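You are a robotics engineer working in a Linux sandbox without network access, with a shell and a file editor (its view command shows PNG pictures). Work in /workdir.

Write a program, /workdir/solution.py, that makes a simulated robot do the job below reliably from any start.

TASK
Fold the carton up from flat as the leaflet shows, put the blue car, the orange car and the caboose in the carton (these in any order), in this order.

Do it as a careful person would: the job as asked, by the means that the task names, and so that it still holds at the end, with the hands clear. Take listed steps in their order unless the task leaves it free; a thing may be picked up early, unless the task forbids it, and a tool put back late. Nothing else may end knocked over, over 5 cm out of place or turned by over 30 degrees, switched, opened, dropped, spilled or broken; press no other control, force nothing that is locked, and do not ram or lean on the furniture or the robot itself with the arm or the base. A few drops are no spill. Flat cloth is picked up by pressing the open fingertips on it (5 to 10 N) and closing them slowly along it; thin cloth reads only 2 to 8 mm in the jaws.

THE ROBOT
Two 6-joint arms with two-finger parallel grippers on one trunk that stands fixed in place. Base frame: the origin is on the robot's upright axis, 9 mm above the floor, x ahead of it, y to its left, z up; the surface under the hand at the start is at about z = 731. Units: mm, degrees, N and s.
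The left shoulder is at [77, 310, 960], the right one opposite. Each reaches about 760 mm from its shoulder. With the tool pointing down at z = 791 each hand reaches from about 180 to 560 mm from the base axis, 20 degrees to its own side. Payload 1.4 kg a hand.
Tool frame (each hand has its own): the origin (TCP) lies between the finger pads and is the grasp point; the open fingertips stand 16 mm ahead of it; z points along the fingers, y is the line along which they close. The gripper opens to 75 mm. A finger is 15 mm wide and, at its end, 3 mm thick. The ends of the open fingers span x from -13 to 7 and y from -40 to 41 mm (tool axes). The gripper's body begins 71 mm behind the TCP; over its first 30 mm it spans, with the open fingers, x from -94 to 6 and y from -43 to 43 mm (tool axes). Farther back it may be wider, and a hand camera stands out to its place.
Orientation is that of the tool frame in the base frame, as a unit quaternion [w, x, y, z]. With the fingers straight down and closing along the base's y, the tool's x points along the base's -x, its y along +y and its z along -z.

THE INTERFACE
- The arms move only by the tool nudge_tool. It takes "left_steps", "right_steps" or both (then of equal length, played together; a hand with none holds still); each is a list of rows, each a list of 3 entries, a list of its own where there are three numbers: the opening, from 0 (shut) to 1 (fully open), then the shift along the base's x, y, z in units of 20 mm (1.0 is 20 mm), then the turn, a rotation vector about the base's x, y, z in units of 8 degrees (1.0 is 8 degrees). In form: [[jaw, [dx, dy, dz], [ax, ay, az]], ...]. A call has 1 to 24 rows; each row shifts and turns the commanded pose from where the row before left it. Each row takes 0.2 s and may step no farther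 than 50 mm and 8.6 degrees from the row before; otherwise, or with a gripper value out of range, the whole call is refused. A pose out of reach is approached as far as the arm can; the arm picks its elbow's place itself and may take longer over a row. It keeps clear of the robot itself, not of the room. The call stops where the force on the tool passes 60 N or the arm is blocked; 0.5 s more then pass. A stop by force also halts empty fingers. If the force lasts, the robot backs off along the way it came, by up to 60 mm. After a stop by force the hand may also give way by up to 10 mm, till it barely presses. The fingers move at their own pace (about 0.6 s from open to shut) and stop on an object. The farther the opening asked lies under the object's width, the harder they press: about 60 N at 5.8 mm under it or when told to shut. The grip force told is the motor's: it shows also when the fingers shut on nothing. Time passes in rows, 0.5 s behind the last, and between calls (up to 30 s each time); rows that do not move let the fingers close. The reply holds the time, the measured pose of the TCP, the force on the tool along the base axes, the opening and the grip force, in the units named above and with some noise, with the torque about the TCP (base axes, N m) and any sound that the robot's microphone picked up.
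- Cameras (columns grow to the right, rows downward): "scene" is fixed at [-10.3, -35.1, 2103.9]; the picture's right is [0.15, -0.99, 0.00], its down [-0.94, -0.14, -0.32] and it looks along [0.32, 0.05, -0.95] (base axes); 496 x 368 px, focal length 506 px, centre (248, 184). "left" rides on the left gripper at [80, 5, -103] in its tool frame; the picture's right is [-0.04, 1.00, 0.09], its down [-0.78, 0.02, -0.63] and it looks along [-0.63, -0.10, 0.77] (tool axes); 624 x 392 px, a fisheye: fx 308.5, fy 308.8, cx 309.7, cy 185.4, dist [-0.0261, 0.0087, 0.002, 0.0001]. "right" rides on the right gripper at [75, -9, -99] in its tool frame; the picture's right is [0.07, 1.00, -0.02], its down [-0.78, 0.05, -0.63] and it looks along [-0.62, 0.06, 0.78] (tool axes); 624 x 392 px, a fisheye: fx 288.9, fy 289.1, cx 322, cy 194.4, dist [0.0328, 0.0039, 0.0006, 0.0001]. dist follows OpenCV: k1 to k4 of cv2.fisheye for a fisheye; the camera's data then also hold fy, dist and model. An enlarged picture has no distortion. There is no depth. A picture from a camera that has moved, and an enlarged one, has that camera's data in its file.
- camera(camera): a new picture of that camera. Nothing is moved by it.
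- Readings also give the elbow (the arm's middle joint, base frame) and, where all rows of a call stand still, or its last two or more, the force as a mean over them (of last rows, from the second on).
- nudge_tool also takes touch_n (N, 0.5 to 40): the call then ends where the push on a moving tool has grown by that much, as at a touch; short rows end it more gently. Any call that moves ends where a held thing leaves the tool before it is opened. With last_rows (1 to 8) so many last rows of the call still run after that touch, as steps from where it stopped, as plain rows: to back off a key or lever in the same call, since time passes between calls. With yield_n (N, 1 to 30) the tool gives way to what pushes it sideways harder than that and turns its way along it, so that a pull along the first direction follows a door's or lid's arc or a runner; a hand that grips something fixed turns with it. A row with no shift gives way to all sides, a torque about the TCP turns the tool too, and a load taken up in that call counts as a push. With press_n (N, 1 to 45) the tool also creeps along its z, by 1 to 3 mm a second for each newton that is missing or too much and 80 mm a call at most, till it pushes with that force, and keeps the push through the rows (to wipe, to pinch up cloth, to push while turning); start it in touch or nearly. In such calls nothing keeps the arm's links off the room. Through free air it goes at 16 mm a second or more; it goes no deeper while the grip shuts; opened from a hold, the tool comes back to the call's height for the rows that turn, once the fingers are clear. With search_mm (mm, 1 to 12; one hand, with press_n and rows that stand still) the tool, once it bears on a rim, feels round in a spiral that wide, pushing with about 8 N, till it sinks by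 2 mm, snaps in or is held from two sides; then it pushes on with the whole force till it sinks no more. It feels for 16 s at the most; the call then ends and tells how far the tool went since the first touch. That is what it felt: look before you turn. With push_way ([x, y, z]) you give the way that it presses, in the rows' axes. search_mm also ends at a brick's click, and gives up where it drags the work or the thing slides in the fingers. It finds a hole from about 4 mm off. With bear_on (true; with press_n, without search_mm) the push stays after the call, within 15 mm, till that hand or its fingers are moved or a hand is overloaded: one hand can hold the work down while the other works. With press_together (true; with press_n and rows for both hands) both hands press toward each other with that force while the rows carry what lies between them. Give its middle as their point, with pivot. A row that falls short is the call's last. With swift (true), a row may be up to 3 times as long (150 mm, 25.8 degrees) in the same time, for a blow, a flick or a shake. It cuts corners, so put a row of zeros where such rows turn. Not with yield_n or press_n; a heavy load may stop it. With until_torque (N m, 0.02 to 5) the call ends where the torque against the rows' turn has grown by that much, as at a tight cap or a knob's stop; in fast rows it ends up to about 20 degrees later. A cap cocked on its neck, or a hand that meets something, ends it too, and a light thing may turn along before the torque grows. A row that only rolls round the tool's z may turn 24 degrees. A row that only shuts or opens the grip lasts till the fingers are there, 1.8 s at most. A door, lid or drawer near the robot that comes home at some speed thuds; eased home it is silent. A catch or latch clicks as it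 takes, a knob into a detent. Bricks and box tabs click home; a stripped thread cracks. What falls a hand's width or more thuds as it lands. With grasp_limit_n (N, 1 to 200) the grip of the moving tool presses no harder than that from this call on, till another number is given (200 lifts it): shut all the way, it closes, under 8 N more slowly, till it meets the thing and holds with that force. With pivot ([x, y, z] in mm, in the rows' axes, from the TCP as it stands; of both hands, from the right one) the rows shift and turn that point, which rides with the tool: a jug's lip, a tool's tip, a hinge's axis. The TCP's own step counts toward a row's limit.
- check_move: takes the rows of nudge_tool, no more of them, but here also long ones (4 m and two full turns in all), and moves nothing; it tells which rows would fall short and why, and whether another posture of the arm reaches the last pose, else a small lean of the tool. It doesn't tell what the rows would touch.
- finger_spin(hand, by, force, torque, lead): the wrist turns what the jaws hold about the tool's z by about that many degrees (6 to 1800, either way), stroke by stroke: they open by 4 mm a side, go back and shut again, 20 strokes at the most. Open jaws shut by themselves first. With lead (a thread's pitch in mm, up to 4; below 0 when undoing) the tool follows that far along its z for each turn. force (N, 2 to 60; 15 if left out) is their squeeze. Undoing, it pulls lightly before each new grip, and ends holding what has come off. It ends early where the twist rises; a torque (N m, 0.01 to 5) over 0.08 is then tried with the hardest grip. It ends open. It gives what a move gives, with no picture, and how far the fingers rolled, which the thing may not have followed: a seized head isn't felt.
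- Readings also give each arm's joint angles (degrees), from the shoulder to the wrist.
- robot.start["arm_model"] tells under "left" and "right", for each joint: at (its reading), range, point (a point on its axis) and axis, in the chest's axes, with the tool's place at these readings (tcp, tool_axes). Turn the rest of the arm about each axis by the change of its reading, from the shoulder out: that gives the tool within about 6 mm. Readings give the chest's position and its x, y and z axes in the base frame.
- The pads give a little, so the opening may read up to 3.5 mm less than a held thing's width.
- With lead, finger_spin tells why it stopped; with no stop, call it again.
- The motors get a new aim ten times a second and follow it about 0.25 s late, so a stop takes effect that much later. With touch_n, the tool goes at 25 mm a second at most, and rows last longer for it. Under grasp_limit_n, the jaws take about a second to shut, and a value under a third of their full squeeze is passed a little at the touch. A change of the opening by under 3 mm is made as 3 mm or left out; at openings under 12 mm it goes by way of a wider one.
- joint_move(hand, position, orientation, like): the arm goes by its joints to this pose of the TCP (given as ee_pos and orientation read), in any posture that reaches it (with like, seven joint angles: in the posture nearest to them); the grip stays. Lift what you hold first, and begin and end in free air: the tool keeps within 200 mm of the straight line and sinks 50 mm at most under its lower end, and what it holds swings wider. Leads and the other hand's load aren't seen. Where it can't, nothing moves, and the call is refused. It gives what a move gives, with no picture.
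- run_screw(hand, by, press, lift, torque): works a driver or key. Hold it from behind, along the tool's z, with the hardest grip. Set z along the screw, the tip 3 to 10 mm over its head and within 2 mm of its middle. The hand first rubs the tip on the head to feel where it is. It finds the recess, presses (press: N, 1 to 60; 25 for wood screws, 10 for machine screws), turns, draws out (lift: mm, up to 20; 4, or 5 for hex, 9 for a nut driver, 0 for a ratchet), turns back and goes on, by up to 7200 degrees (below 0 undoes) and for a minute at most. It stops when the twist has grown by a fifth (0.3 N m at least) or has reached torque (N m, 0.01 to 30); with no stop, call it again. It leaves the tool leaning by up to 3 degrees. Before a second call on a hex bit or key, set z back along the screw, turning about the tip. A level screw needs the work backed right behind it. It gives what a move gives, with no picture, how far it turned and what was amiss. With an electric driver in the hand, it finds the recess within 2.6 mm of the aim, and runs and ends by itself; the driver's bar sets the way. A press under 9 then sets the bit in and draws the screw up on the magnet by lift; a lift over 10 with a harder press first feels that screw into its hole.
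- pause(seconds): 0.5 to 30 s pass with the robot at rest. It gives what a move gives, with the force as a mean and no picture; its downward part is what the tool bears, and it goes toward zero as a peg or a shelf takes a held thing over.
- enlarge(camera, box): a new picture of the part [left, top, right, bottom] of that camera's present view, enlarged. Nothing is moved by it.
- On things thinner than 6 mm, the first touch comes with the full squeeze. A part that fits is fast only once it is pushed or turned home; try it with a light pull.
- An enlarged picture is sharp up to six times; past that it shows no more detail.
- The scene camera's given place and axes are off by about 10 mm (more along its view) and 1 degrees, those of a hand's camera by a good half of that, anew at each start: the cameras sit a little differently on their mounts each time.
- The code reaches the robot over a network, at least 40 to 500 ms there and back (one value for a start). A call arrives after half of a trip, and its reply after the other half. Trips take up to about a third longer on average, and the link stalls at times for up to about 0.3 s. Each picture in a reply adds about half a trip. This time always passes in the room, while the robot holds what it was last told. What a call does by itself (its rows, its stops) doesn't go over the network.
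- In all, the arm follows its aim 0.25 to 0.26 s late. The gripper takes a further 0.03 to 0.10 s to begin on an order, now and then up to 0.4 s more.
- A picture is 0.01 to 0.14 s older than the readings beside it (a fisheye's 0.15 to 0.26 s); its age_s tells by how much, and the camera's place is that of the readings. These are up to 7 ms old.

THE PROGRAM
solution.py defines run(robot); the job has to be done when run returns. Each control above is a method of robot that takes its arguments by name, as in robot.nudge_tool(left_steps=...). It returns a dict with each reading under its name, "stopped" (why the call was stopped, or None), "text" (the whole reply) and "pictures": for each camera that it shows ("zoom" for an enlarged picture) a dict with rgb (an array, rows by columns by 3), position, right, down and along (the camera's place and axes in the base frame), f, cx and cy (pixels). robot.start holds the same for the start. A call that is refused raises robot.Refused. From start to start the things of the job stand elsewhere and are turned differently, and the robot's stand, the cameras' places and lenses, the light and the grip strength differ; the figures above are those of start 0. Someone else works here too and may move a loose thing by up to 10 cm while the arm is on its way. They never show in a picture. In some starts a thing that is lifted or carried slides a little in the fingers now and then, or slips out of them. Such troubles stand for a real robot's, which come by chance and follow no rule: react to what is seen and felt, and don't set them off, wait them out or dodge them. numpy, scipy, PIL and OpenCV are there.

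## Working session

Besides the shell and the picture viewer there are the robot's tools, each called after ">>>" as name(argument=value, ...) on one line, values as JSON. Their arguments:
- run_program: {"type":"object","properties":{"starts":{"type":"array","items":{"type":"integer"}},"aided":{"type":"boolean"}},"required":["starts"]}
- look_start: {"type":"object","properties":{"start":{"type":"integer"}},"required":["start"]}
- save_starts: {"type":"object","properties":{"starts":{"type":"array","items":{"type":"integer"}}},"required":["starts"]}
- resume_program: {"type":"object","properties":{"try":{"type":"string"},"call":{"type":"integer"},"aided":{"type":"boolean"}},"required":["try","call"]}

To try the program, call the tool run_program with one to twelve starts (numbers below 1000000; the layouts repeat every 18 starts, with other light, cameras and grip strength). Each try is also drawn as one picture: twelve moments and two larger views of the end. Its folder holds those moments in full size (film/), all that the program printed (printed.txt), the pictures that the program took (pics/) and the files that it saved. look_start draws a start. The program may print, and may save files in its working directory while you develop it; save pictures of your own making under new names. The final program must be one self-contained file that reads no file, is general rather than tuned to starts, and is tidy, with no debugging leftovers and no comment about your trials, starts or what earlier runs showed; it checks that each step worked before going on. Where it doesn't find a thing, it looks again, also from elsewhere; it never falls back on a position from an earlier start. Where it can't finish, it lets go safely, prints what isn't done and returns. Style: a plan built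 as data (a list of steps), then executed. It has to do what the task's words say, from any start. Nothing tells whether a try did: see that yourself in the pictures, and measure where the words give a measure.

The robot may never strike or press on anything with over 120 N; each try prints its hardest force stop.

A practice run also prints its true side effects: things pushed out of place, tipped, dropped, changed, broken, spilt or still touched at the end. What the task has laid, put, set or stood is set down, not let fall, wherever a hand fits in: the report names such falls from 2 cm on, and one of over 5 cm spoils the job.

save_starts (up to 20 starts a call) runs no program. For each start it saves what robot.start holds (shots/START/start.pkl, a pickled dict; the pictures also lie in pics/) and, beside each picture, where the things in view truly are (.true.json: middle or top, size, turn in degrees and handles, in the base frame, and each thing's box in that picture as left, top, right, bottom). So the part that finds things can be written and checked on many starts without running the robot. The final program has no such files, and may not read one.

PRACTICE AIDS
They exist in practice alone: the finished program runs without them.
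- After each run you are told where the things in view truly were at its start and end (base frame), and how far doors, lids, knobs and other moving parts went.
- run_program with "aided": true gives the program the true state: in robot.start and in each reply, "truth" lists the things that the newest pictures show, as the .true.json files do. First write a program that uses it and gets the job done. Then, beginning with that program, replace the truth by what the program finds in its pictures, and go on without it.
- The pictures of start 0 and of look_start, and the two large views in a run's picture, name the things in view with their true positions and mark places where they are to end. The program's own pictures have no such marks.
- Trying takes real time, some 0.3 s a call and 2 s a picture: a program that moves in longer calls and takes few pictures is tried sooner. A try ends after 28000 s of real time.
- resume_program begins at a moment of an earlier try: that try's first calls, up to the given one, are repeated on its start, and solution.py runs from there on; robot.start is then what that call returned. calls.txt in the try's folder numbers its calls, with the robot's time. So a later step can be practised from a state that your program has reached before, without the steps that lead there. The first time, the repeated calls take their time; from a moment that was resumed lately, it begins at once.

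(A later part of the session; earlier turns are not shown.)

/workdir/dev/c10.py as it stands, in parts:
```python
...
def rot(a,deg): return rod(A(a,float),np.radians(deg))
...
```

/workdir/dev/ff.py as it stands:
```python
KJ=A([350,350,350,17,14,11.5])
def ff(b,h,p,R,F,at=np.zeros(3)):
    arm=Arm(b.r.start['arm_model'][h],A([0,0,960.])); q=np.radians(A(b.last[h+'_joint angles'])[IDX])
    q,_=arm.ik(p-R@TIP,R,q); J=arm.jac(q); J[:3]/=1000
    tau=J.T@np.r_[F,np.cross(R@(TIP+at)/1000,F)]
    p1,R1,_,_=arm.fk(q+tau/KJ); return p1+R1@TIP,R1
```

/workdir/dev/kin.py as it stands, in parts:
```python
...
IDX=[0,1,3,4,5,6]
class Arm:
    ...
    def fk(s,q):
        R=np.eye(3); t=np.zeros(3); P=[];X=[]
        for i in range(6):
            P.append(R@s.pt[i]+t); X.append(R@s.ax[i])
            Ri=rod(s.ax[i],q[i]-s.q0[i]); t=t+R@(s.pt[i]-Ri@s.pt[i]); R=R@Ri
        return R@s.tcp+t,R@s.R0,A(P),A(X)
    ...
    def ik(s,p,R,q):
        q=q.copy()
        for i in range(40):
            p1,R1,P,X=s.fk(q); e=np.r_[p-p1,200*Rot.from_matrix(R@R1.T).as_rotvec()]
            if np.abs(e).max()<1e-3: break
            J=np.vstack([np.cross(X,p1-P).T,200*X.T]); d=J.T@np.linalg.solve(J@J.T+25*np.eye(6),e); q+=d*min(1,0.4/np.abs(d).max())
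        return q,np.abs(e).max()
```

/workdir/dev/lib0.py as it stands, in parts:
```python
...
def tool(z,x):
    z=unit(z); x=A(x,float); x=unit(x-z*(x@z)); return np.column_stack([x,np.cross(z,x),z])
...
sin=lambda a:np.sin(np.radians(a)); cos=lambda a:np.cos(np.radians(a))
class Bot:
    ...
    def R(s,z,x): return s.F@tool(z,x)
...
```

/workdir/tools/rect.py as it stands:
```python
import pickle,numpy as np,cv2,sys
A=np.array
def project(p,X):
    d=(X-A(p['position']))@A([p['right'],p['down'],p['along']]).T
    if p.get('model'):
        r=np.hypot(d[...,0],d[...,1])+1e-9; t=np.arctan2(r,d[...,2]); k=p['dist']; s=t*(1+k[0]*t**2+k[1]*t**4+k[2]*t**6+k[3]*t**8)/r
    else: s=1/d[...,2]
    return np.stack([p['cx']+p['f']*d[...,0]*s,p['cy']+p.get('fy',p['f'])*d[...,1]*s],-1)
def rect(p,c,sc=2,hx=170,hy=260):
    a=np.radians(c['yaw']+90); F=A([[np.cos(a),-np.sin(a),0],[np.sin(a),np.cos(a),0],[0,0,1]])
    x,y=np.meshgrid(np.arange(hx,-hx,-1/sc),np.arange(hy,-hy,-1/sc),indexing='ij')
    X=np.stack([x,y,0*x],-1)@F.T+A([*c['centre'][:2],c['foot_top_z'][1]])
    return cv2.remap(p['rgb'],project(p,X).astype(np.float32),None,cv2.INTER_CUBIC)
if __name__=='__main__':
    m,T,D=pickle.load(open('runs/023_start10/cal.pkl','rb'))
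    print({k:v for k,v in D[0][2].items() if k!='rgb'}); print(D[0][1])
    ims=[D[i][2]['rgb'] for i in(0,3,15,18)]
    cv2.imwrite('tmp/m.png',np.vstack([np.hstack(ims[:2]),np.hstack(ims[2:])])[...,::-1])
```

View /workdir/tmp/m.png

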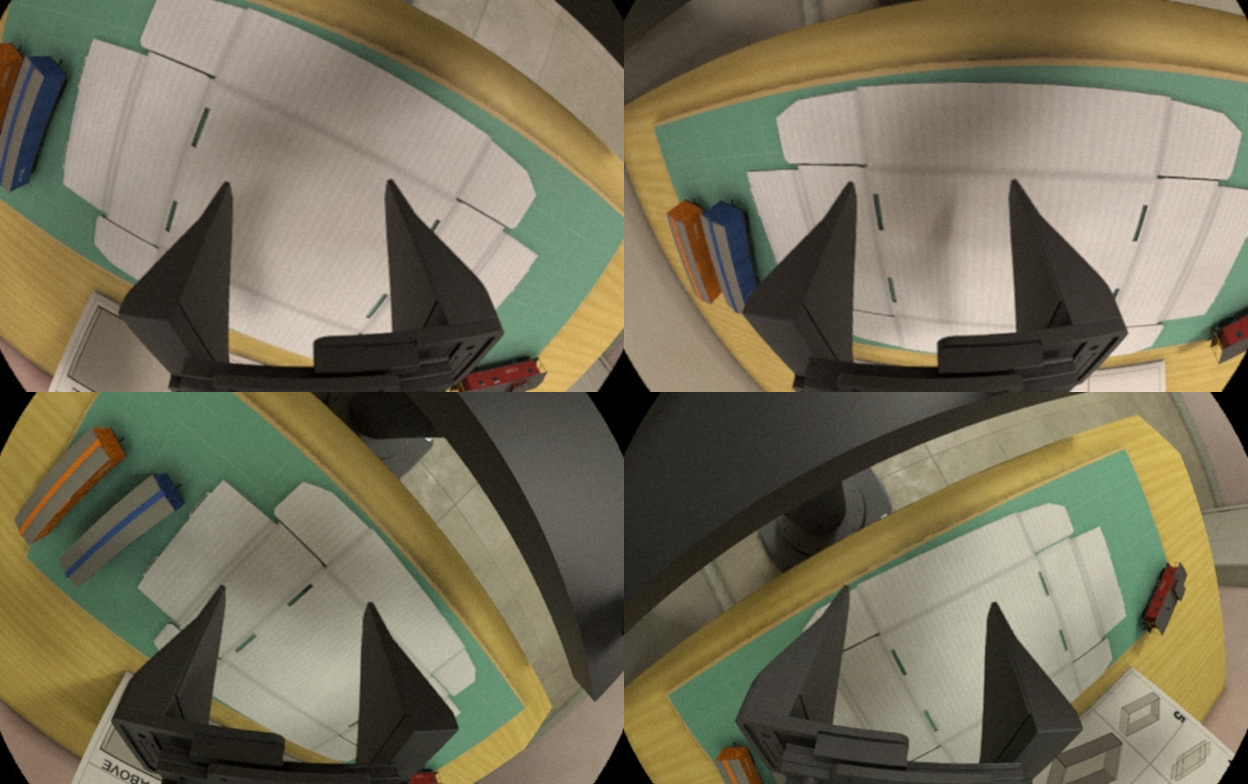

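```bash
cd /workdir && cat > tmp/a.py <<'E'
import sys; sys.path.insert(0,'tools')
from rect import *
m,T,D=pickle.load(open('runs/023_start10/cal.pkl','rb'))
im=rect(D[3][2],T['carton'],2.2,170,270)[300:]
im2=rect(D[0][2],T['carton'],2.2,170,270)[150:]
cv2.imwrite('tmp/m.png',np.vstack([im,im2])[...,::-1])
E
python3 tmp/a.py; python3 -c "
import json,numpy as np,glob
A=np.array; R={}
for s in list(range(36)):
  T={}
  for f in glob.glob(f'shots/{s}/pics/*.true.json'):
    for t in json.load(open(f))['things']: T[t['name']]=t
  c=T['carton']; ax=[t['axis'] for n,t in T.items() if 'pivot' in t and 'left' in n and 'carton' in n]
  a=np.radians(c['yaw']+90); F=A([[np.cos(a),-np.sin(a),0],[np.sin(a),np.cos(a),0],[0,0,1]]); O=A([*c['centre'][:2],c['foot_top_z'][0]])
  for n,t in T.items():
    if n.startswith('carton') and 'pivot' in t: R.setdefault(n,[]).append(np.r_[F.T@(t['pivot']-O),F.T@(t['centre']-O)])
for n in sorted(R): print(n,np.mean(R[n],0).round(1),np.std(R[n],0).round(1)[:2])
"
```

```text
carton back wall [ 81.5   0.    1.2 112.1  -0.    1.2] [0.3 0.6]
carton front wall [ -81.6    0.3    1.2 -112.2    0.2    1.2] [0.4 0.6]
carton left back ear [113.  107.1   1.3 111.2 144.4   1.3] [0.5 0.5]
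carton left front ear [-112.6  107.6    1.2 -110.7  144.7    1.2] [0.6 0.8]
carton left inner wall [  0.  178.7   1.2   0.  208.7   1.2] [1.  0.5]
carton left outer wall [ -0.  110.9   1.2   0.  141.6   1.2] [0.6 0.5]
carton left wall top [  0.2 171.9   1.2   0.2 175.4   1.2] [0.8 0.5]
carton right back ear [ 112.6 -107.3    1.3  110.6 -144.6    1.3] [0.7 0.8]
carton right front ear [-112.9 -107.1    1.2 -110.8 -144.4    1.2] [0.7 0.8]
carton right inner wall [   0.  -178.3    1.3    0.  -208.5    1.3] [1.  0.3]
carton right outer wall [-1.000e-01 -1.107e+02  1.200e+00 -2.000e-01 -1.415e+02  1.200e+00] [0.7 0.6]
carton right wall top [-1.000e-01 -1.718e+02  1.200e+00 -1.000e-01 -1.753e+02  1.200e+00] [1.  0.5]
```

View /workdir/tmp/m.png

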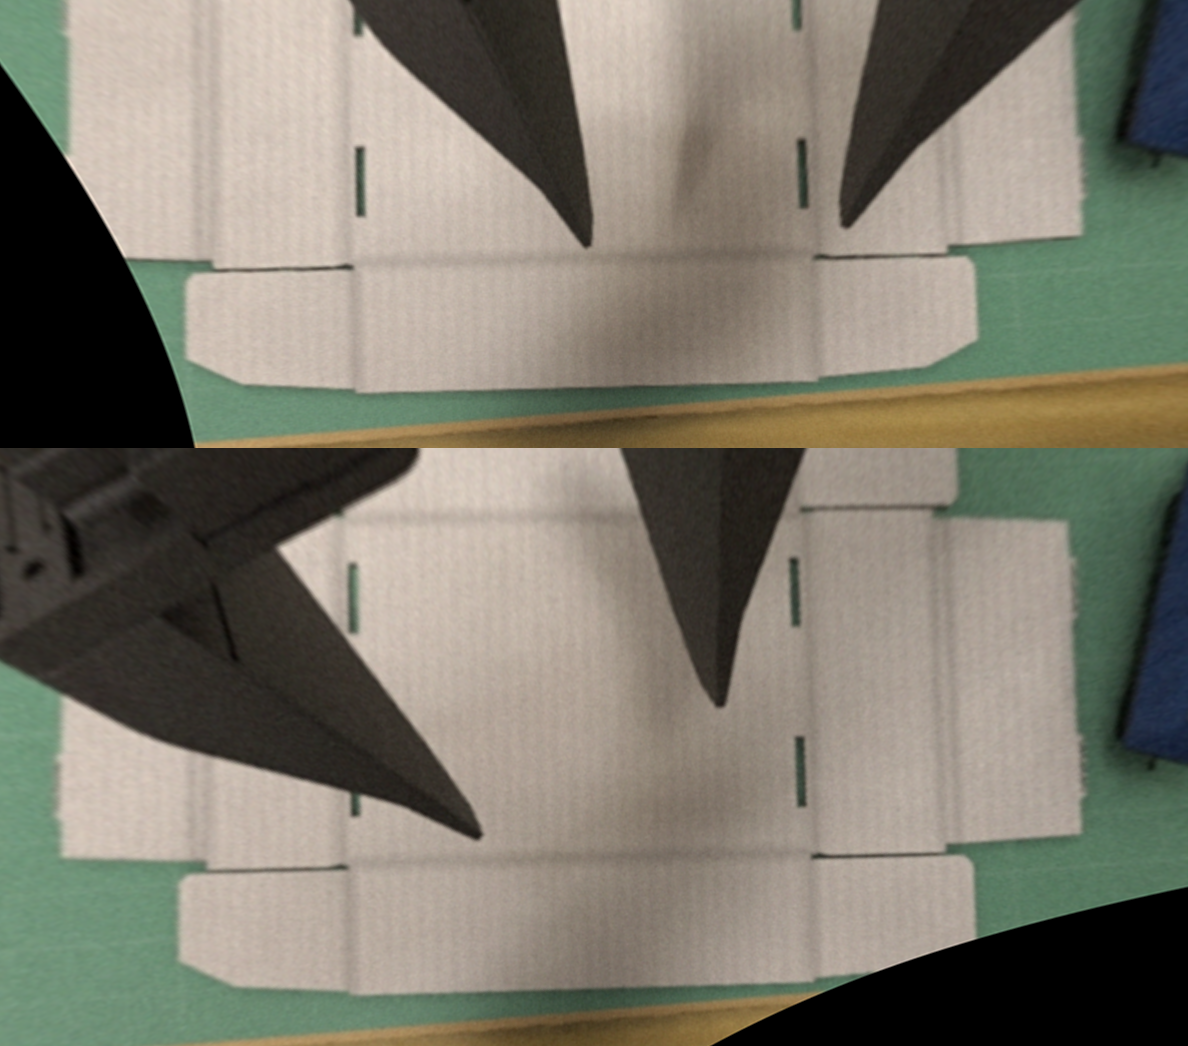

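```bash
cd /workdir && cat > tools/calfit.py <<'E'
import sys; sys.path.insert(0,'tools'); sys.path.insert(0,'dev')
from rect import *
from kin import *
from scipy.optimize import least_squares
np.set_printoptions(suppress=True,precision=1,linewidth=160)
SEG=[((142.7,0),(142.7,105)),((139.7,112),(139,158)),((137,165),(128,179)),((124,181.5),(90,181.5)),((77.5,184),(77.5,234)),((75,236),(60,236)),((22,236),(0,236)),((55,238.5),(27,238.5)),((27,106.2),(55,106.2)),((55,102),(27,102))]
def model():
    P=[];N=[];K=[]
    for k,(a,b) in enumerate(SEG):
        a=A(a,float);b=A(b,float); L=np.linalg.norm(b-a); t=(b-a)/L; n=A([t[1],-t[0]]); m=max(2,int(L/5))
        for u in (np.arange(m)+.5)/m:
            for sx in(1,-1):
                for sy in(1,-1):
                    P.append([*((a+u*(b-a))*[sx,sy]),3]); N.append([*(n*[sx,sy]),0]); K.append(k+u*.99)
    return A(P),A(N),A(K)
P,N,K=model()
def moved(p,x):
    R=Rot.from_rotvec(x[3:]/200).as_matrix(); q=dict(p); q['position']=p['position']+x[:3]
    for k in('right','down','along'): q[k]=R@p[k]
    return q
def fit(p,Pw,Nw):
    g=p['rgb'].min(2).astype(np.float32); dark=cv2.morphologyEx((cv2.GaussianBlur(p['rgb'].max(2),(0,0),1)<0.48*np.percentile(g,92)).astype(np.uint8),cv2.MORPH_OPEN,np.ones((7,7)))
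    dark=cv2.dilate(dark,np.ones((11,11))); g=np.log(g+20)
    x=np.zeros(6); Tw=np.cross([0,0,1],Nw)
    for rad,sg in((24,2),(16,2),(10,1.5),(6,1),(3,.7),(2,.7)):
        q=moved(p,x); u=project(q,Pw); t=project(q,Pw+Tw)-u; t/=np.linalg.norm(t,axis=1)[:,None]; n=t[:,::-1]*[1,-1]; sc=((project(q,Pw+Nw)-u)*n).sum(1); n*=np.sign(sc)[:,None]
        s=np.arange(-rad-1,rad+1.01,.25); G=cv2.GaussianBlur(g,(0,0),sg)
        pr=sum(cv2.remap(G,(u[:,None]+s[None,:,None]*n[:,None]+k*t[:,None]).astype(np.float32),None,cv2.INTER_CUBIC,borderMode=cv2.BORDER_REPLICATE) for k in(-1.5,0,1.5))/3
        d=pr[:,:-8]-pr[:,8:]; j=d.argmax(1); e=u+s[j+4][:,None]*n
        ok=(d.max(1)>.12/sg)&(j>0)&(j<d.shape[1]-1)&(e>3).all(1)&(e<[620,388]).all(1)&(np.hypot(*(e-[p['cx'],p['cy']]).T)<p['f']*1.0)
        for w in(e,u): ok&=cv2.remap(dark,w[None].astype(np.float32),None,cv2.INTER_NEAREST)[0]==0
        f=lambda x:((project(moved(p,x),Pw[ok])-e[ok])*n[ok]).sum(1)
        x=least_squares(lambda x:np.r_[f(x),x*.02],x,loss='cauchy',f_scale=max(.4,rad/5)).x
    r=f(x); return x,r,K[ok],-r/np.abs(sc[ok])
if __name__=='__main__':
  KK=[];RR=[]
  for run in sys.argv[1:]:
    m,T,D=pickle.load(open(f'runs/{run}/cal.pkl','rb')); c=T['carton']; out=[]
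    a=np.radians(c['yaw']+90); F=A([[np.cos(a),-np.sin(a),0],[np.sin(a),np.cos(a),0],[0,0,1]]); O=A([*c['centre'][:2],c['foot_top_z'][0]])
    for h,r,p,cmd in D:
        x,res,k,mm=fit(p,P@F.T+O,N@F.T); R=Rot.from_rotvec(x[3:]/200).as_matrix(); tcp=A(r[h+'_ee_pos'])
        dt=x[:3]+(R-np.eye(3))@(tcp-p['position'])
        print(h[0],tcp.round(),'n',(abs(res)<1).sum(),'%.2f'%np.median(abs(res)),'dTCP',dt,'rot',np.degrees(x[3:]/200))
        if np.median(abs(res))<.4 and (abs(res)<1).sum()>80: KK+=list(k);RR+=list(mm); out.append((h,r,{k:v for k,v in p.items() if k!='rgb'},x,cmd))
    pickle.dump((m,O,out),open(f'tmp/fit_{run}.pkl','wb'))
  KK=A(KK);RR=A(RR)
  for k in range(len(SEG)): print(SEG[k],[round(np.median(RR[(KK>=k+a)&(KK<k+a+.5)]),2) for a in(0,.5)])
E
python3 tools/calfit.py 023_start10 023_start0
```

```text
l [345.  90. 853.] n 153 0.22 dTCP [-2.6 -5.   5.6] rot [-1.3 -1.7 -1.4]
l [333. 207. 871.] n 138 0.22 dTCP [-5.8  2.8  5.3] rot [-0.  -1.  -1.8]
l [293. 244. 854.] n 162 0.24 dTCP [-2.3 -5.9  5.7] rot [-1.1 -2.4 -1.5]
l [307.  65. 832.] n 136 0.24 dTCP [-5.2 -3.5  3. ] rot [-0.8 -2.  -1.5]
l [290. 161. 887.] n 163 0.24 dTCP [-7.9 -3.3  3.9] rot [-0.5 -1.6 -1.7]
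l [329. 304. 866.] n 172 0.26 dTCP [-7.1 -1.3  2.7] rot [-0.8 -2.5 -1.5]
l [378.  44. 848.] n 113 0.18 dTCP [-5.3  1.9  3.4] rot [-0.4 -0.8 -1.5]
l [337.  34. 915.] n 160 0.22 dTCP [-6.5 -3.9  6.1] rot [-0.1 -1.  -1.9]
l [282.  98. 865.] n 172 0.24 dTCP [-4.4 -8.1  3.9] rot [-0.8 -0.4 -1.4]
l [354. 212. 909.] n 189 0.25 dTCP [-3.8 -5.2  5.9] rot [-0.9 -1.4 -1.2]
l [366.  58. 907.] n 161 0.39 dTCP [-7.6 -4.1  4.2] rot [-0.6 -1.7 -1.8]
l [377. 224. 920.] n 186 0.20 dTCP [-6.5  1.8  5.2] rot [-0.5 -1.9 -1.3]
l [322.  16. 847.] n 183 0.25 dTCP [-8.4 -3.4  2.8] rot [-0.1 -0.3 -1.8]
l [418. 155. 866.] n 115 0.28 dTCP [-5.8 -3.1  8.7] rot [-0.1 -1.7 -1.4]
r [306.  76. 896.] n 183 0.27 dTCP [-6.3 -3.9 10.6] rot [ 1.5  2.3 -3.9]
r [319. -51. 902.] n 152 0.25 dTCP [-9.9 -0.6  3.2] rot [ 2.3  0.3 -5.1]
r [301. 189. 889.] n 179 0.25 dTCP [-9.4 -2.8  0.3] rot [ 2.5  1.7 -2.4]
r [397. -10. 846.] n 121 0.24 dTCP [ 2.4  2.2 11.6] rot [ 1.3  0.2 -5.4]
r [284.  26. 934.] n 147 0.23 dTCP [ 1.7 -0.9 13.5] rot [ 0.3  1.6 -4.7]
r [304.  50. 835.] n 195 0.25 dTCP [-6.  -0.4  6.7] rot [ 2.6  1.1 -3.9]
r [290. -12. 889.] n 165 0.25 dTCP [-4.1 -2.7 14. ] rot [ 1.6  2.1 -4.4]
r [325. 157. 912.] n 184 0.26 dTCP [-6.8 -3.   6.2] rot [ 2.3  1.8 -3.4]
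r [308. -46. 914.] n 217 0.27 dTCP [-9.7  1.6  6.8] rot [ 3.   0.8 -4.3]
r [426.  -3. 851.] n 177 0.22 dTCP [ -4.8 -12.7   6.1] rot [ 1.8  3.2 -3.8]
r [411. -64. 852.] n 182 0.25 dTCP [ -9.3 -12.2   3.9] rot [ 3.1  3.3 -2.1]
r [276.  58. 924.] n 149 0.27 dTCP [-3.5 -1.1  7.1] rot [ 1.4  1.1 -5. ]
r [284.  26. 878.] n 144 0.21 dTCP [-10.  -12.2  -0.7] rot [ 2.3  2.7 -4.5]
r [286. -57. 883.] n 169 0.23 dTCP [-11.5 -11.5  -0. ] rot [ 2.8  3.1 -2.5]
l [347.  21. 846.] n 147 0.25 dTCP [-6.2  6.2 -5.6] rot [ 1.5  0.5 -5. ]
l [330. 138. 866.] n 149 0.24 dTCP [ 8.7 10.6 -5.4] rot [ 4.6  0.3 -4.4]
l [285. 175. 849.] n 171 0.22 dTCP [-8.  2. -2.] rot [ 0.3  0.9 -5.1]
l [308.  -2. 827.] n 131 0.24 dTCP [-1.1 11.9 -7.8] rot [ 2.7  0.1 -4.8]
l [287.  95. 882.] n 185 0.25 dTCP [ -4.9  10.1 -11.2] rot [ 3.4  0.4 -4.7]
l [325. 236. 862.] n 172 0.27 dTCP [-2.   5.5 -6.5] rot [ 2.   0.1 -4.7]
l [376. -26. 842.] n 115 0.22 dTCP [11.8 11.9 -4.1] rot [ 4.2  0.3 -4.7]
l [336. -34. 911.] n 165 0.24 dTCP [ -4.3   8.6 -15.4] rot [ 4.3  0.2 -4.5]
l [280.  30. 859.] n 197 0.28 dTCP [-2.2  9.4 -6.7] rot [ 3.2  2.  -4.6]
l [350. 144. 903.] n 190 0.24 dTCP [-4.8  7.2 -0.8] rot [ 1.6  1.7 -4.9]
l [364. -10. 902.] n 144 0.36 dTCP [-3.5 10.7 -7.6] rot [ 2.8  0.2 -5.2]
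l [371. 156. 914.] n 184 0.24 dTCP [-0.8 10.3 -6.5] rot [ 2.6  0.3 -4.5]
l [324. -50. 840.] n 141 0.27 dTCP [ 0.1 14.8 -9.2] rot [ 4.9  1.2 -4.9]
l [414.  89. 858.] n 116 0.27 dTCP [-8.2  3.2 -9.7] rot [ 2.9  0.7 -4.5]
r [303.   6. 892.] n 189 0.19 dTCP [-2.4 -5.3  0.2] rot [-1.2 -1.8  1.7]
r [ 321. -119.  896.] n 124 0.25 dTCP [-1.  -0.8  2.5] rot [-0.6 -1.2  2.2]
r [327.  -3. 906.] n 148 0.23 dTCP [-1.3  0.1  2.1] rot [-1.  -1.8  2.2]
r [377. -61. 826.] n 87 0.24 dTCP [1.4 0.4 4.4] rot [-1.  -1.4  2. ]
r [395. -81. 836.] n 94 0.24 dTCP [-1.6 -0.9  2.4] rot [-1.  -2.3  2. ]
r [314.  14. 953.] n 203 0.24 dTCP [-4.2 -1.6 -0.4] rot [-1.2 -1.7  2.1]
r [317. -20. 885.] n 142 0.21 dTCP [-1.3  0.8  2.3] rot [-0.9 -1.8  2.6]
r [337.  92. 969.] n 194 0.20 dTCP [-5.6 -1.7 -1.7] rot [-1.8 -2.4  1.8]
r [284. -40. 930.] n 143 0.22 dTCP [ 0.1 -2.4  1.1] rot [-1.  -2.1  1.4]
r [ 411. -139.  918.] n 161 0.24 dTCP [ 2.8 -2.4  6.1] rot [-1.   0.5  2.3]
r [ 323. -140.  841.] n 83 0.24 dTCP [3.5 0.5 4.8] rot [-1.6 -0.3  1.6]
r [305. -19. 826.] n 146 0.21 dTCP [-2.  -4.3  0.8] rot [-2.  -1.7  1.6]
r [312. -22. 843.] n 142 0.22 dTCP [ 1.3 -2.5  2.9] rot [-0.9 -0.8  2. ]
r [288. -83. 881.] n 153 0.24 dTCP [-0.8 -5.1  1.8] rot [-0.7 -1.4  1.7]
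((142.7, 0), (142.7, 105)) [np.float64(0.0), np.float64(0.0)]
((139.7, 112), (139, 158)) [np.float64(0.05), np.float64(-1.04)]
((137, 165), (128, 179)) [np.float64(-1.48), np.float64(-0.75)]
((124, 181.5), (90, 181.5)) [np.float64(2.3), np.float64(2.32)]
((77.5, 184), (77.5, 234)) [np.float64(0.58), np.float64(-0.56)]
((75, 236), (60, 236)) [np.float64(0.83), np.float64(0.92)]
((22, 236), (0, 236)) [np.float64(0.81), np.float64(0.88)]
((55, 238.5), (27, 238.5)) [np.float64(-0.83), np.float64(-0.54)]
((27, 106.2), (55, 106.2)) [np.float64(0.13), np.float64(0.11)]
((55, 102), (27, 102)) [np.float64(-0.04), np.float64(-0.01)]
```

```bash
cd /workdir && cat > tmp/a.py <<'E'
import sys; sys.path.insert(0,'tools')
from calfit import *
ims=[]
for run in('023_start10','023_start0'):
    m,T,D=pickle.load(open(f'runs/{run}/cal.pkl','rb')); _,O,out=pickle.load(open(f'tmp/fit_{run}.pkl','rb'))
    for h,r,p,x,cmd in out:
        pic=[d[2] for d in D if d[1]==r][0]; pic=moved(pic,x); pic['rgb']=(pic['rgb']/np.percentile(pic['rgb'].min(2),92)*180).astype(np.float32)
        im=rect(pic,T['carton'],3,160,250).min(2)
        for a in(im[:481,:751],im[:479:-1,:751],im[:481,:749:-1],im[:479:-1,:749:-1]): a=a[-470:,-740:-280].copy(); a[a<70]=np.nan; ims.append(a)
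im=np.nanmedian(ims,0); im=cv2.resize(np.clip((im-80)*2,0,255).astype(np.uint8),None,fx=2,fy=2,interpolation=cv2.INTER_CUBIC)
im=cv2.cvtColor(im,cv2.COLOR_GRAY2BGR)
f=lambda x,y:(int((739-3*y)*2+.5),int((469-3*x)*2+.5))
for a,b in SEG: cv2.line(im,f(*a),f(*b),(0,0,255),1)
cv2.imwrite('tmp/m.png',im)
E
python3 tmp/a.py
```

```text
(no output)
```

View /workdir/tmp/m.png

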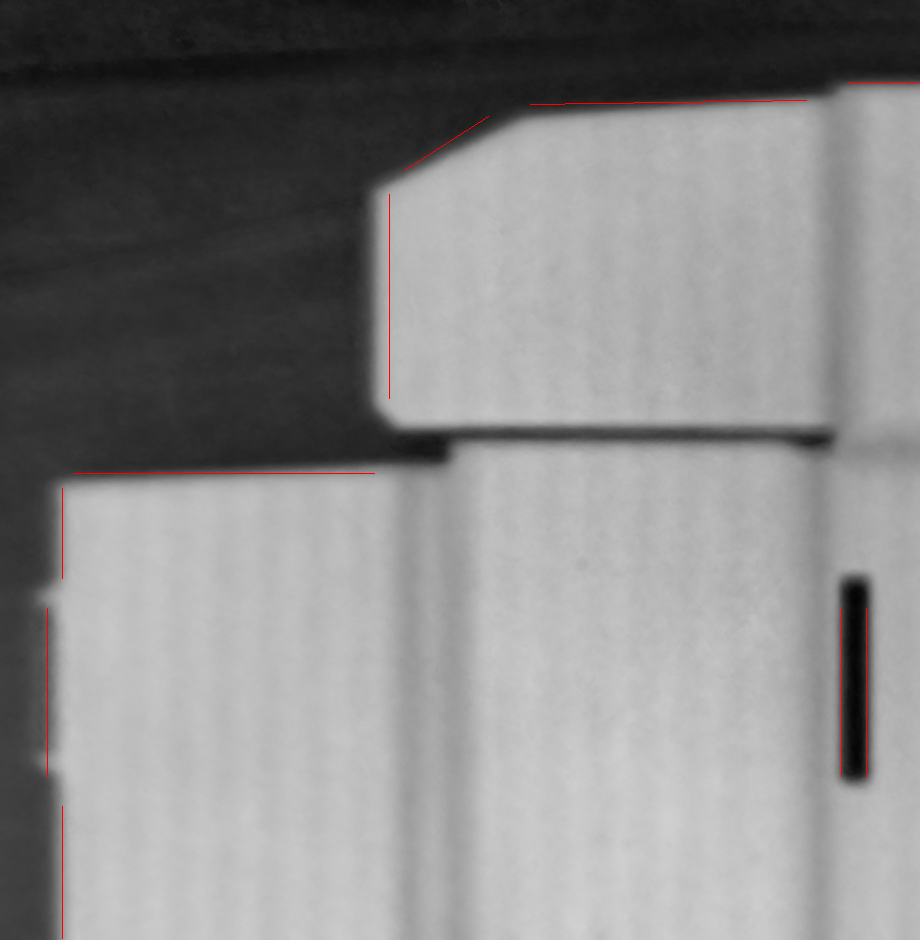

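```bash
cd /workdir
python3 - <<'E'
import re
s=open('/workdir/tools/calfit.py').read()
s=re.sub(r'SEG=\[.*\n',"SEG=[((142.6,0),(142.6,105)),((140.,112),(137.1,156)),((135.5,162),(126.4,181)),((122,183.9),(91,183.9)),((79.1,178),(75.9,234)),((74,236.9),(61,236.9)),((24,236.9),(0,236.9)),((28,106.4),(58,106.4)),((58,101.9),(28,101.9))]\n",s,1)
open('/workdir/tools/calfit.py','w').write(s)
E
python3 tools/calfit.py 023_start10 023_start0 | tail -9
cat > tmp/b.py <<'E'
import sys; sys.path.insert(0,'tools')
from calfit import *
def q2R(q): return Rot.from_quat([q[1],q[2],q[3],q[0]]).as_matrix()
for run in sys.argv[1:]:
  m,O,out=pickle.load(open(f'tmp/fit_{run}.pkl','rb'))
  for h in('left','right'):
    arm=Arm(m[h],A([0,0,960.])); D=[o for o in out if o[0]==h]
    def res(v,mode):
        rr=[]
        for _,r,p,x,cmd in D:
            q=np.radians(A(r[h+'_joint angles'])[IDX]); p0,R0,Pj,Xj=arm.fk(q)
            dq=np.radians(v[:6]).copy()
            if 'g' in mode:
                com=p0-R0@A([45,0,130]); tau=np.cross(com-Pj,[0,0,-1e-2]); tau=(tau*Xj).sum(1); dq+=np.radians(v[12:18])*tau
            if 's' in mode: dq+=v[18:24]*np.radians(1)*(q-arm.q0)
            if 'b' in mode:
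                qc,_=arm.ik(cmd[0]-cmd[1]@[0,0,16],cmd[1],q); dq+=np.radians(v[24:30])*np.sign(qc-q)
            p1,R1,_,_=arm.fk(q+dq); dR=R1@Rot.from_rotvec(np.radians(v[9:12])).as_matrix()@R0.T
            c=p1+R1@(R0.T@(p['position']-p0)+v[6:9])
            rr.append(np.r_[c-p['position']-x[:3],Rot.from_matrix(dR).as_rotvec()*200-x[3:]])
        return A(rr)
    for mode in('','g','s','b'):
        v=least_squares(lambda v:np.r_[res(v,mode).ravel(),v*.1],np.zeros(30)).x
        print(run,h,mode,'rms',res(v,mode).std(0),'dq',v[:6],'mount',v[6:12],{'':'','g':v[12:18],'s':v[18:24],'b':v[24:]}[mode])
E
python3 tmp/b.py 023_start10 023_start0
```

```text
((142.6, 0), (142.6, 105)) [np.float64(-0.01), np.float64(-0.03)]
((140.0, 112), (137.1, 156)) [np.float64(0.17), np.float64(0.04)]
((135.5, 162), (126.4, 181)) [np.float64(0.0), np.float64(-0.02)]
((122, 183.9), (91, 183.9)) [np.float64(0.42), np.float64(0.42)]
((79.1, 178), (75.9, 234)) [np.float64(-0.01), np.float64(0.02)]
((74, 236.9), (61, 236.9)) [np.float64(0.01), np.float64(0.02)]
((24, 236.9), (0, 236.9)) [np.float64(0.04), np.float64(0.04)]
((28, 106.4), (58, 106.4)) [np.float64(0.35), np.float64(0.36)]
((58, 101.9), (28, 101.9)) [np.float64(-0.01), np.float64(-0.0)]
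023_start10 left  rms [0.9 0.9 1.  1.2 1.  0.6] dq [ 0.2 -0.9  1.5 -1.8 -0.2  0.4] mount [ 4.9 -0.4 -6.1 -0.1 -0.2  1.8] 
023_start10 left g rms [0.7 1.1 0.6 0.9 0.8 0.6] dq [ 0.2 -2.5  1.1 -1.3 -0.2  0.2] mount [ 4.8 -0.6 -3.9 -0.1 -0.2  1.7] [ 0.   0.4  0.1  1.1 -0.5 -2. ]
023_start10 left s rms [0.9 0.9 0.8 1.  0.9 0.6] dq [ 0.2 -1.2  1.4 -1.6 -0.2  0.3] mount [ 4.6 -0.6 -4.1 -0.1 -0.2  1.8] [ 0.2  0.4 -0.5 -1.1  0.2 -0. ]
023_start10 left b rms [0.8 0.9 0.8 1.1 1.  0.5] dq [ 0.2 -1.   1.4 -1.6 -0.2  0.3] mount [ 4.8 -0.5 -5.4 -0.  -0.2  1.8] [-0.   0.2 -0.  -0.1 -0.  -0. ]
023_start10 right  rms [1.7 1.2 1.8 0.7 0.6 1.1] dq [-0.9 -0.5  2.1 -1.5 -2.2  3.2] mount [  6.5  -0.5 -10.   -0.9  -0.6   0.4] 
023_start10 right g rms [1.7 1.1 1.6 0.7 0.5 1.1] dq [-0.9 -1.3 -0.1 -1.4 -2.2  3.4] mount [ 6.4 -1.1 -9.  -0.9 -0.5  0.1] [ 0.   0.1  0.9  0.1  1.2 -4.6]
023_start10 right s rms [1.2 1.1 1.5 0.8 0.4 1.1] dq [-1.  -0.5  2.2 -1.9 -2.2  3. ] mount [ 6.5  0.5 -8.5 -0.9 -0.5  0.5] [ 0.7 -0.8 -1.3 -1.1 -0.   0. ]
023_start10 right b rms [1.5 1.1 1.7 0.9 0.7 1. ] dq [-1.  -0.5  2.  -1.4 -2.2  3.2] mount [ 6.8 -0.5 -9.6 -1.  -0.6  0.3] [-0.  -0.  -0.1 -0.  -0.1 -0.2]
023_start0 left  rms [2.3 1.9 1.6 1.1 0.9 0.7] dq [-0.2  1.6 -2.3  3.2  1.4 -4.3] mount [ 3.3  1.   6.6 -0.6  0.2  0.8] 
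023_start0 left g rms [2.4 1.6 1.1 0.8 0.9 0.7] dq [-0.2  2.  -5.   3.2  1.5 -4.4] mount [ 3.2  1.   7.  -0.7  0.3  0.7] [ 0.  -0.1  1.1  0.3 -3.1  0.9]
023_start0 left s rms [1.5 1.3 1.3 1.2 1.3 1.2] dq [ 1.2  2.2 -2.1  2.8  1.5 -4.4] mount [ 3.9  1.4  3.4 -0.7  0.1  0.6] [-1.2 -0.2  0.5  0.1  1.  -0. ]
023_start0 left b rms [2.1 1.7 1.3 1.1 1.  0.9] dq [-0.3  1.5 -2.   2.9  1.4 -4.4] mount [ 2.4  0.5  5.6 -0.7  0.3  0.6] [ 0.2 -0.1 -0.2 -0.1  0.2  0.1]
023_start0 right  rms [1.4 1.3 1.1 0.8 0.6 0.8] dq [ 0.5  0.7 -0.5  0.3  1.7 -1.7] mount [ 3.2 -1.1 -4.9 -0.8 -0.6  0.2] 
023_start0 right g rms [1.1 1.3 0.9 0.5 0.6 0.8] dq [ 0.4  1.4 -2.2  0.4  1.8 -1.6] mount [ 3.4 -1.  -4.7 -0.8 -0.6 -0. ] [ 0.  -0.2  0.8  1.  -0.9 -5.8]
023_start0 right s rms [1.4 1.2 0.9 0.7 0.6 0.8] dq [ 0.5  1.  -0.5  0.1  1.7 -1.6] mount [ 3.3 -1.3 -4.9 -0.7 -0.7  0. ] [-0.1 -0.7 -0.2 -0.7  0.3 -0.1]
023_start0 right b rms [0.9 1.  0.9 0.7 0.8 0.7] dq [ 0.4  0.8 -0.6  0.2  1.7 -1.7] mount [ 3.4 -1.2 -5.7 -0.7 -0.7  0.2] [-0.2 -0.   0.2 -0.1  0.1 -0.1]<stdin>:3: DeprecationWarning: 'count' is passed as positional argument
```

```bash
cd /workdir
cat > tmp/c.py <<'E'
import sys; sys.path.insert(0,'tools')
from calfit import *
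np.set_printoptions(precision=2)
for run in('023_start10','023_start0'):
  m,T,D=pickle.load(open(f'runs/{run}/cal.pkl','rb'))
  for h in('left','right'):
    arm=Arm(m[h],A([0,0,960.])); Q=[];E=[];G=[]
    for _,r,p,cmd in [d for d in D if d[0]==h]:
        q=np.radians(A(r[h+'_joint angles'])[IDX]); qc,_=arm.ik(cmd[0]-cmd[1]@[0,0,16],cmd[1],q); Q.append(q); E.append(np.degrees(qc-q))
    Q=A(Q);E=A(E)[1:]; S=np.sign(np.diff(Q,axis=0))
    o=[]
    for j in range(6):
        M=np.c_[S[:,j],np.ones(len(S))]; c=np.linalg.lstsq(M,E[:,j],rcond=None)[0]; o.append([*c,(E[:,j]-M@c).std()])
    print(run,h); print(A(o).T)
print(m['left']); 
for k in('point','axis','tcp'): print(m['right'][k])
E
python3 tmp/c.py
```

```text
023_start10 left
[[-0.03  0.18  0.06  0.17  0.35  0.31]
 [-0.    0.17 -0.29  0.33  0.06 -0.1 ]
 [ 0.16  0.3   0.35  0.4   0.33  0.22]]
023_start10 right
[[ 0.03  0.17  0.1   0.35  0.47  0.69]
 [-0.1   0.07  0.07 -0.13 -0.06 -0.02]
 [ 0.1   0.37  0.31  0.33  0.16  0.08]]
023_start0 left
[[-0.01  0.24  0.05  0.15  0.28  0.39]
 [ 0.11 -0.05 -0.18  0.14  0.09  0.09]
 [ 0.13  0.33  0.51  0.58  0.34  0.36]]
023_start0 right
[[ 0.01  0.16  0.06  0.13  0.44  0.45]
 [-0.02 -0.23  0.26 -0.1   0.05  0.06]
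 [ 0.14  0.29  0.39  0.55  0.21  0.18]]
{'at': [-29.28, 4.66, 0.0, 101.82, 73.98, 90.47, -28.76], 'range': [[-148.0, 173.0], [-88.0, 118.0], [0.0, 0.0], [2.0, 175.0], [-88.0, 88.0], [2.0, 178.0], [-118.0, 118.0]], 'point': [[60.0, 300.0, -40.9], [77.5, 309.8, 0.0], [77.5, 309.8, 0.0], [96.1, 320.2, 263.1], [315.9, 443.5, 251.2], [349.9, 462.5, 176.9], [315.0, 443.3, 141.9]], 'axis': [[0.0, 0.0, -1.0], [-0.489, 0.8723, 0.0], [0.0, 0.0, 0.0], [-0.489, 0.8723, 0.0], [-0.489, 0.8723, 0.0], [0.8722, 0.489, -0.0078], [0.0109, -0.0034, 0.9999]], 'slides': [False, False, False, False, False, False, False], 'tcp': [269.6, 443.4, 11.4], 'tool_axes': [[-0.9999, -0.0091, 0.0108], [-0.0091, 1.0, 0.0035], [-0.0109, 0.0034, -0.9999]]}
[[60.0, -300.0, -40.9], [77.6, -290.4, 0.0], [77.6, -290.4, 0.0], [124.3, -265.0, 258.6], [344.2, -145.5, 290.1], [379.3, -126.4, 216.3], [344.7, -145.0, 180.8]]
[[0.0, 0.0, 1.0], [-0.4776, 0.8786, 0.0], [0.0, 0.0, 0.0], [-0.4776, 0.8786, 0.0], [-0.4776, 0.8786, 0.0], [-0.8786, -0.4776, -0.0059], [0.0019, 0.0089, -1.0]]
[300.9, -144.2, 49.7]
```

```bash
cd /workdir && cat > dev/e12.py <<'E'
def run(robot):
    b=Bot(robot); rng=np.random.default_rng(2); data=[]
    arms={h:Arm(robot.start['arm_model'][h],A([0,0,960.])) for h in('left','right')}
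    def rows(h,poses,jaw):
        p=A(robot.start[h+'_ee_pos']); R=q2R(robot.start[h+'_orientation']); out=[]
        for p1,R1 in poses:
            out.append([jaw,((p1-p)/20).tolist(),(np.degrees(Rot.from_matrix(R1@R.T).as_rotvec())/8).tolist()]); p,R=p1,R1
        return out
    def ok(h,p,R):
        a=arms[h]; q,e=a.ik(p,R,a.q0); return e<.1 and (q>a.rng[:,0]+.05).all() and (q<a.rng[:,1]-.05).all() and q[2]>.3
    def rR(s): return rot(X,rng.uniform(-35,35))@rot(Y,rng.uniform(-35,35))@rot(Z,rng.uniform(-120,120))@tool(-Z,-X)
    D=tool(-Z,-X)
    while len(data)<250:
        h,g,s=(('left','right',1),('right','left',-1))[rng.integers(2)]
        R=rR(s); p=A([400,s*rng.uniform(-150,450),rng.uniform(760,900)]); p1=p-[330,0,0]
        if not ok(h,p,R): continue
        pk=(A([260,-s*480,1000.]),D)
        r=robot.check_move(**{h+'_steps':rows(h,[(p,R),(p1,R)],1.),g+'_steps':rows(g,[pk,pk],1.)})
        data.append(('body',h,p,p1,R,pk,r['text']))
    while len(data)<600:
        h,g,s=(('left','right',1),('right','left',-1))[rng.integers(2)]
        R=rR(s); pk=(A([rng.uniform(300,480),rng.uniform(-80,80),765]),rR(s)); p=pk[0]+[rng.uniform(-140,140),s*380,rng.uniform(0,80)]; p1=p-[0,s*450,0]
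        if not ok(h,p,R) or not ok(g,*pk): continue
        r=robot.check_move(**{h+'_steps':rows(h,[(p,R),(p,R),(p1,R)],1.),g+'_steps':rows(g,[(A([300,-s*350,950.]),D),pk,pk],0.)})
        data.append(('arm',h,p,p1,R,pk,r['text']))
    for d in data[:4]+data[-4:]: print(d[-1])
    pickle.dump((robot.start['arm_model'],data),open('chk.pkl','wb'))
E
cat dev/kin.py dev/lib0.py dev/ff.py dev/c10.py dev/e12.py > solution.py
```

```text
(no output)
```

>>> run_program(starts=[0], aided=true)

```text
start 0: the program ran to its end; ended at 45 s after 600 calls; force stops 0; side effects: none; picture: runs/024_start0/film.png
truly, at the start (base frame, mm): carton middle [407.0, 32.0, 741.0], turned -93.0 degrees; blue car middle [557.0, -308.0, 764.0], turned -135.0 degrees; carton inside top [411.0, 32.0, 743.0], turned -93.0 degrees; orange car middle [407.0, -367.0, 762.0], turned 41.0 degrees; caboose middle [376.0, 389.0, 768.0], turned -83.0 degrees; carton right front ear middle [288.0, -106.0, 741.0], turned to -0.0 degrees (shut 90.0, open 0.0); carton right wall top middle [397.0, -143.0, 741.0], turned to 0.0 degrees (shut 90.0, open 0.0); carton right inner wall middle [395.0, -177.0, 741.0], turned to 0.0 degrees (shut 90.0, open 0.0); carton right outer wall middle [399.0, -109.0, 741.0], turned to 0.0 degrees (shut 90.0, open 0.0); carton front wall middle [295.0, 38.0, 741.0], turned to -0.0 degrees (shut 90.0, open 0.0); carton left inner wall middle [419.0, 240.0, 741.0], turned to 0.0 degrees (shut 90.0, open 0.0); carton right back ear middle [509.0, -119.0, 741.0], turned to -0.0 degrees (shut 90.0, open 0.0); stock box kit board middle [403.0, 30.0, 735.0], turned -82.0 degrees; carton left front ear middle [305.0, 183.0, 741.0], turned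 to -0.0 degrees (shut 90.0, open 0.0); carton left wall top middle [417.0, 207.0, 741.0], turned to -0.0 degrees (shut 90.0, open 0.0); carton left outer wall middle [415.0, 173.0, 741.0], turned to 0.0 degrees (shut 90.0, open 0.0)
truly, at the end (base frame, mm): carton middle [407.0, 32.0, 741.0], turned -93.0 degrees; blue car middle [557.0, -308.0, 764.0], turned -135.0 degrees; carton inside top [411.0, 32.0, 743.0], turned -93.0 degrees; orange car middle [407.0, -367.0, 762.0], turned 41.0 degrees; caboose middle [376.0, 389.0, 768.0], turned -83.0 degrees; carton right front ear middle [288.0, -106.0, 741.0], turned to -0.0 degrees (shut 90.0, open 0.0); carton right wall top middle [397.0, -143.0, 741.0], turned to 0.0 degrees (shut 90.0, open 0.0); carton right inner wall middle [395.0, -177.0, 741.0], turned to 0.0 degrees (shut 90.0, open 0.0); carton right outer wall middle [399.0, -109.0, 741.0], turned to 0.0 degrees (shut 90.0, open 0.0); carton front wall middle [295.0, 38.0, 741.0], turned to -0.0 degrees (shut 90.0, open 0.0); carton left inner wall middle [419.0, 240.0, 741.0], turned to 0.0 degrees (shut 90.0, open 0.0); carton right back ear middle [509.0, -119.0, 741.0], turned to -0.0 degrees (shut 90.0, open 0.0); stock box kit board middle [403.0, 30.0, 735.0], turned -82.0 degrees; carton left front ear middle [305.0, 183.0, 741.0], turned to -0.0 degrees (shut 90.0, open 0.0); carton left wall top middle [417.0, 207.0, 741.0], turned to -0.0 degrees (shut 90.0, open 0.0); carton left outer wall middle [415.0, 173.0, 741.0], turned to 0.0 degrees (shut 90.0, open 0.0)
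truly, parts that move: carton right front ear turns from 90 (shut) to 0 (open) degrees: -0 at the start, -0 to -0 on the way, -0 at the end; carton right wall top turns from 90 (shut) to 0 (open) degrees: 0 at the start, 0 to 0 on the way, 0 at the end; carton right inner wall turns from 90 (shut) to 0 (open) degrees: 0 at the start, 0 to 0 on the way, 0 at the end; carton right outer wall turns from 90 (shut) to 0 (open) degrees: 0 at the start, 0 to 0 on the way, 0 at the end; carton front wall turns from 90 (shut) to 0 (open) degrees: -0 at the start, -0 to -0 on the way, -0 at the end; carton left inner wall turns from 90 (shut) to 0 (open) degrees: 0 at the start, 0 to 0 on the way, 0 at the end; carton right back ear turns from 90 (shut) to 0 (open) degrees: -0 at the start, -0 to -0 on the way, -0 at the end; carton left front ear turns from 90 (shut) to 0 (open) degrees: -0 at the start, -0 to -0 on the way, -0 at the end
left hand would fall short: row 2 (row 2: the arm would meet the robot's body; short by 158.0 mm and 0.0 degrees; no clear posture reaches the last pose from here)
left hand would fall short: row 2 (row 2: the arm would meet the robot's body; short by 103.0 mm and 0.0 degrees; no clear posture reaches the last pose from here)
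left hand would fall short: row 2 (row 2: the arm would meet the robot's body; short by 152.0 mm and 0.0 degrees; no clear posture reaches the last pose from here)
right hand would fall short: row 2 (row 2: the arm would meet the robot's body; short by 144.0 mm and 0.0 degrees; no clear posture reaches the last pose from here)
right hand would fall short: row 3 (row 3: joint 6 at its end (1 is at the shoulder); short by 249.0 mm and 0.0 degrees; no clear posture reaches the last pose from here)
left hand would fall short: row 3 (row 3: the arm would meet the other arm; short by 222.0 mm and 0.0 degrees; no clear posture reaches the last pose from here; it does with the tool turned by [-11.0, -10.0, 3.0] degrees about the base axes)
right hand would fall short: row 3 (row 3: the arm would meet the other arm; short by 43.0 mm and 0.0 degrees; another posture of the arm reaches the last pose)
left hand would fall short: row 3 (row 3: the arm would meet the other arm; short by 303.0 mm and 0.0 degrees; no clear posture reaches the last pose from here; it does with the tool turned by [-14.0, -3.0, -5.0] degrees about the base axes)
```

```bash
cd /workdir && cat > tmp/d.py <<'E'
import sys,re; sys.path.insert(0,'tools')
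from calfit import *
m,data=pickle.load(open('runs/024_start0/chk.pkl','rb'))
arms={h:Arm(m[h],A([0,0,960.])) for h in m if h in('left','right')}
def balls(h,p,R,w,q=None):
    a=arms[h]; q,e=a.ik(p,R,a.q0 if q is None else q); _,_,P,X=a.fk(q)
    B=[]
    for s in(1,-1): B+=[(1,s*(w+2),10,6),(-7,s*(w+4),-12,13),(-12,s*(w+8),-42,19),(-48,s*(w+8),-52,19),(-18,s*22,-80,26),(-70,s*22,-80,26)]
    B+=[(-45,0,-115,35),(-45,0,-165,35),(80,0,-103,15),(45,0,-103,8)]
    B=A(B,float); B[:,:3]=B[:,:3]@R.T+p
    c=p+R@[-45,0,-165]; d=P[4]-c; d/=np.linalg.norm(d)
    E=[(*(c+d*60),35),(*P[3],35)]+[(*(P[3]+(P[2]-P[3])*t),33) for t in(.2,.4,.6,.8,1)]
    return np.vstack([B,E]),e
rows=[];aa=[]
for kind,h,p,p1,R,pk,t in data:
    mm=re.search(r"row (\d): the arm would meet (the robot's body|the other arm); short by ([\d.]+) mm and 0.0",t)
    if not mm or t.count('short by')>1 or int(mm[1])!=(2 if kind=='body' else 3): continue
    pb=p1+(p-p1)/np.linalg.norm(p-p1)*float(mm[3]); B,e=balls(h,pb,R,37.5)
    if e>1: continue
    if kind=='body' and 'body' in mm[2]: rows.append(B)
    if kind=='arm' and 'other' in mm[2]:
        C,_=balls('left' if h=='right' else 'right',*pk,0); d=np.linalg.norm(B[:,None,:3]-C[None,:,:3],axis=2)-B[:,None,3]-C[None,:,3]; aa.append((d.min(),*np.unravel_index(d.argmin(),d.shape)))
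aa=A(aa); print(len(aa),np.percentile(aa[:,0],[0,5,25,50,75,95,100]))
for i in range(23):
    k=(aa[:,1]==i)|(aa[:,2]==i)
    if k.any(): print(i,k.sum(),np.percentile(aa[k,0],[0,50,90,100]))
B=A(rows); print(len(B))
def box(B,v):
    d=np.stack([B[...,0]-v[0],abs(B[...,1])-v[1],np.maximum(v[2]-B[...,2],B[...,2]-v[3])],-1); return np.linalg.norm(np.maximum(d,0),axis=-1)+np.minimum(d.max(-1),0)-B[...,3]
def f(v): return np.minimum(box(B[:,:18],v[:4]),box(B[:,:18],v[4:8]))
v=least_squares(lambda v:f(v).min(1),[130,380,830,900,130,170,830,1050],loss='cauchy',f_scale=5).x; print(v); r=f(v); print(np.percentile(r.min(1),[0,5,25,50,75,95,100]))
for i in range(18):
    k=r.argmin(1)==i
    if k.any(): print(i,k.sum(),np.percentile(r.min(1)[k],[0,50,90,100]))
pts=B[np.arange(len(B)),r.argmin(1)]
im=np.full((400,1100,3),255,np.uint8)
for p,e in zip(pts,r.min(1)): cv2.putText(im,'%d'%(p[0]-p[3]),(int(abs(p[1])*2),int(1130-p[2])),0,.35,(0,0,255) if e>15 else (0,0,0))
cv2.imwrite('tmp/m.png',im)
E
python3 tmp/d.py
```

```text
246 [-40.5 -24.9  -9.3   3.4  12.9  21.4  36.6]
0 3 [-14.5  -7.4  -1.5   0. ]
1 3 [-14.5   1.3  15.1  18.6]
2 8 [-28.3 -12.4  14.1  28.2]
3 14 [-27.6 -12.1  18.1  22.2]
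4 17 [-40.5  -5.8  10.7  28.2]
5 41 [-35.4  -9.8  18.   24.1]
6 1 [8.7 8.7 8.7 8.7]
7 4 [-22.  -11.6   2.5   5.9]
8 8 [-38.6 -22.6   2.5  17.7]
9 18 [-35.4  -5.1  15.3  16.2]
10 21 [-26.9  -3.    7.4  19.1]
11 37 [-40.5 -12.1  19.   33.9]
12 19 [-28.7 -14.5   2.6  16.9]
13 21 [-3.3 10.2 17.1 17.8]
14 62 [-28.7  -0.6  16.8  25.1]
15 9 [-21.  -10.6   9.9  13.3]
16 137 [-15.8  10.2  20.3  33.9]
17 14 [-2.2 16.8 24.2 36.6]
18 1 [10.3 10.3 10.3 10.3]
19 2 [-2.2  0.1  2.   2.4]
20 3 [ 4.8 16.  26.2 28.8]
21 1 [18.6 18.6 18.6 18.6]
22 1 [36.6 36.6 36.6 36.6]
224
[ 164.9  437.8 -866.3  861.    47.1  163.1 1010.4 1826.5]
[-17.9  -7.3  -2.6   0.3   5.4  18.6  46.1]
0 42 [-17.9  -0.1  19.5  46.1]
1 12 [-7.5 -2.7 32.1 43.1]
2 20 [-5.6  1.7  6.8 27.4]
3 8 [-5.2  4.1 12.5 15. ]
4 2 [2.9 6.4 9.1 9.8]
5 3 [ 9.3 10.7 11.1 11.2]
6 38 [-6.2 -0.4  6.2 38.9]
7 13 [-7.3 -3.5  0.7 44.8]
8 33 [-7.9  0.7  6.9 14.1]
9 6 [-3.7  4.5 13.8 18.6]
10 5 [3.4 6.2 8.3 8.4]
11 2 [8.6 8.8 8.9 8.9]
12 1 [3.8 3.8 3.8 3.8]
14 38 [-15.6   2.   15.7  18.4]
15 1 [5.5 5.5 5.5 5.5]
```

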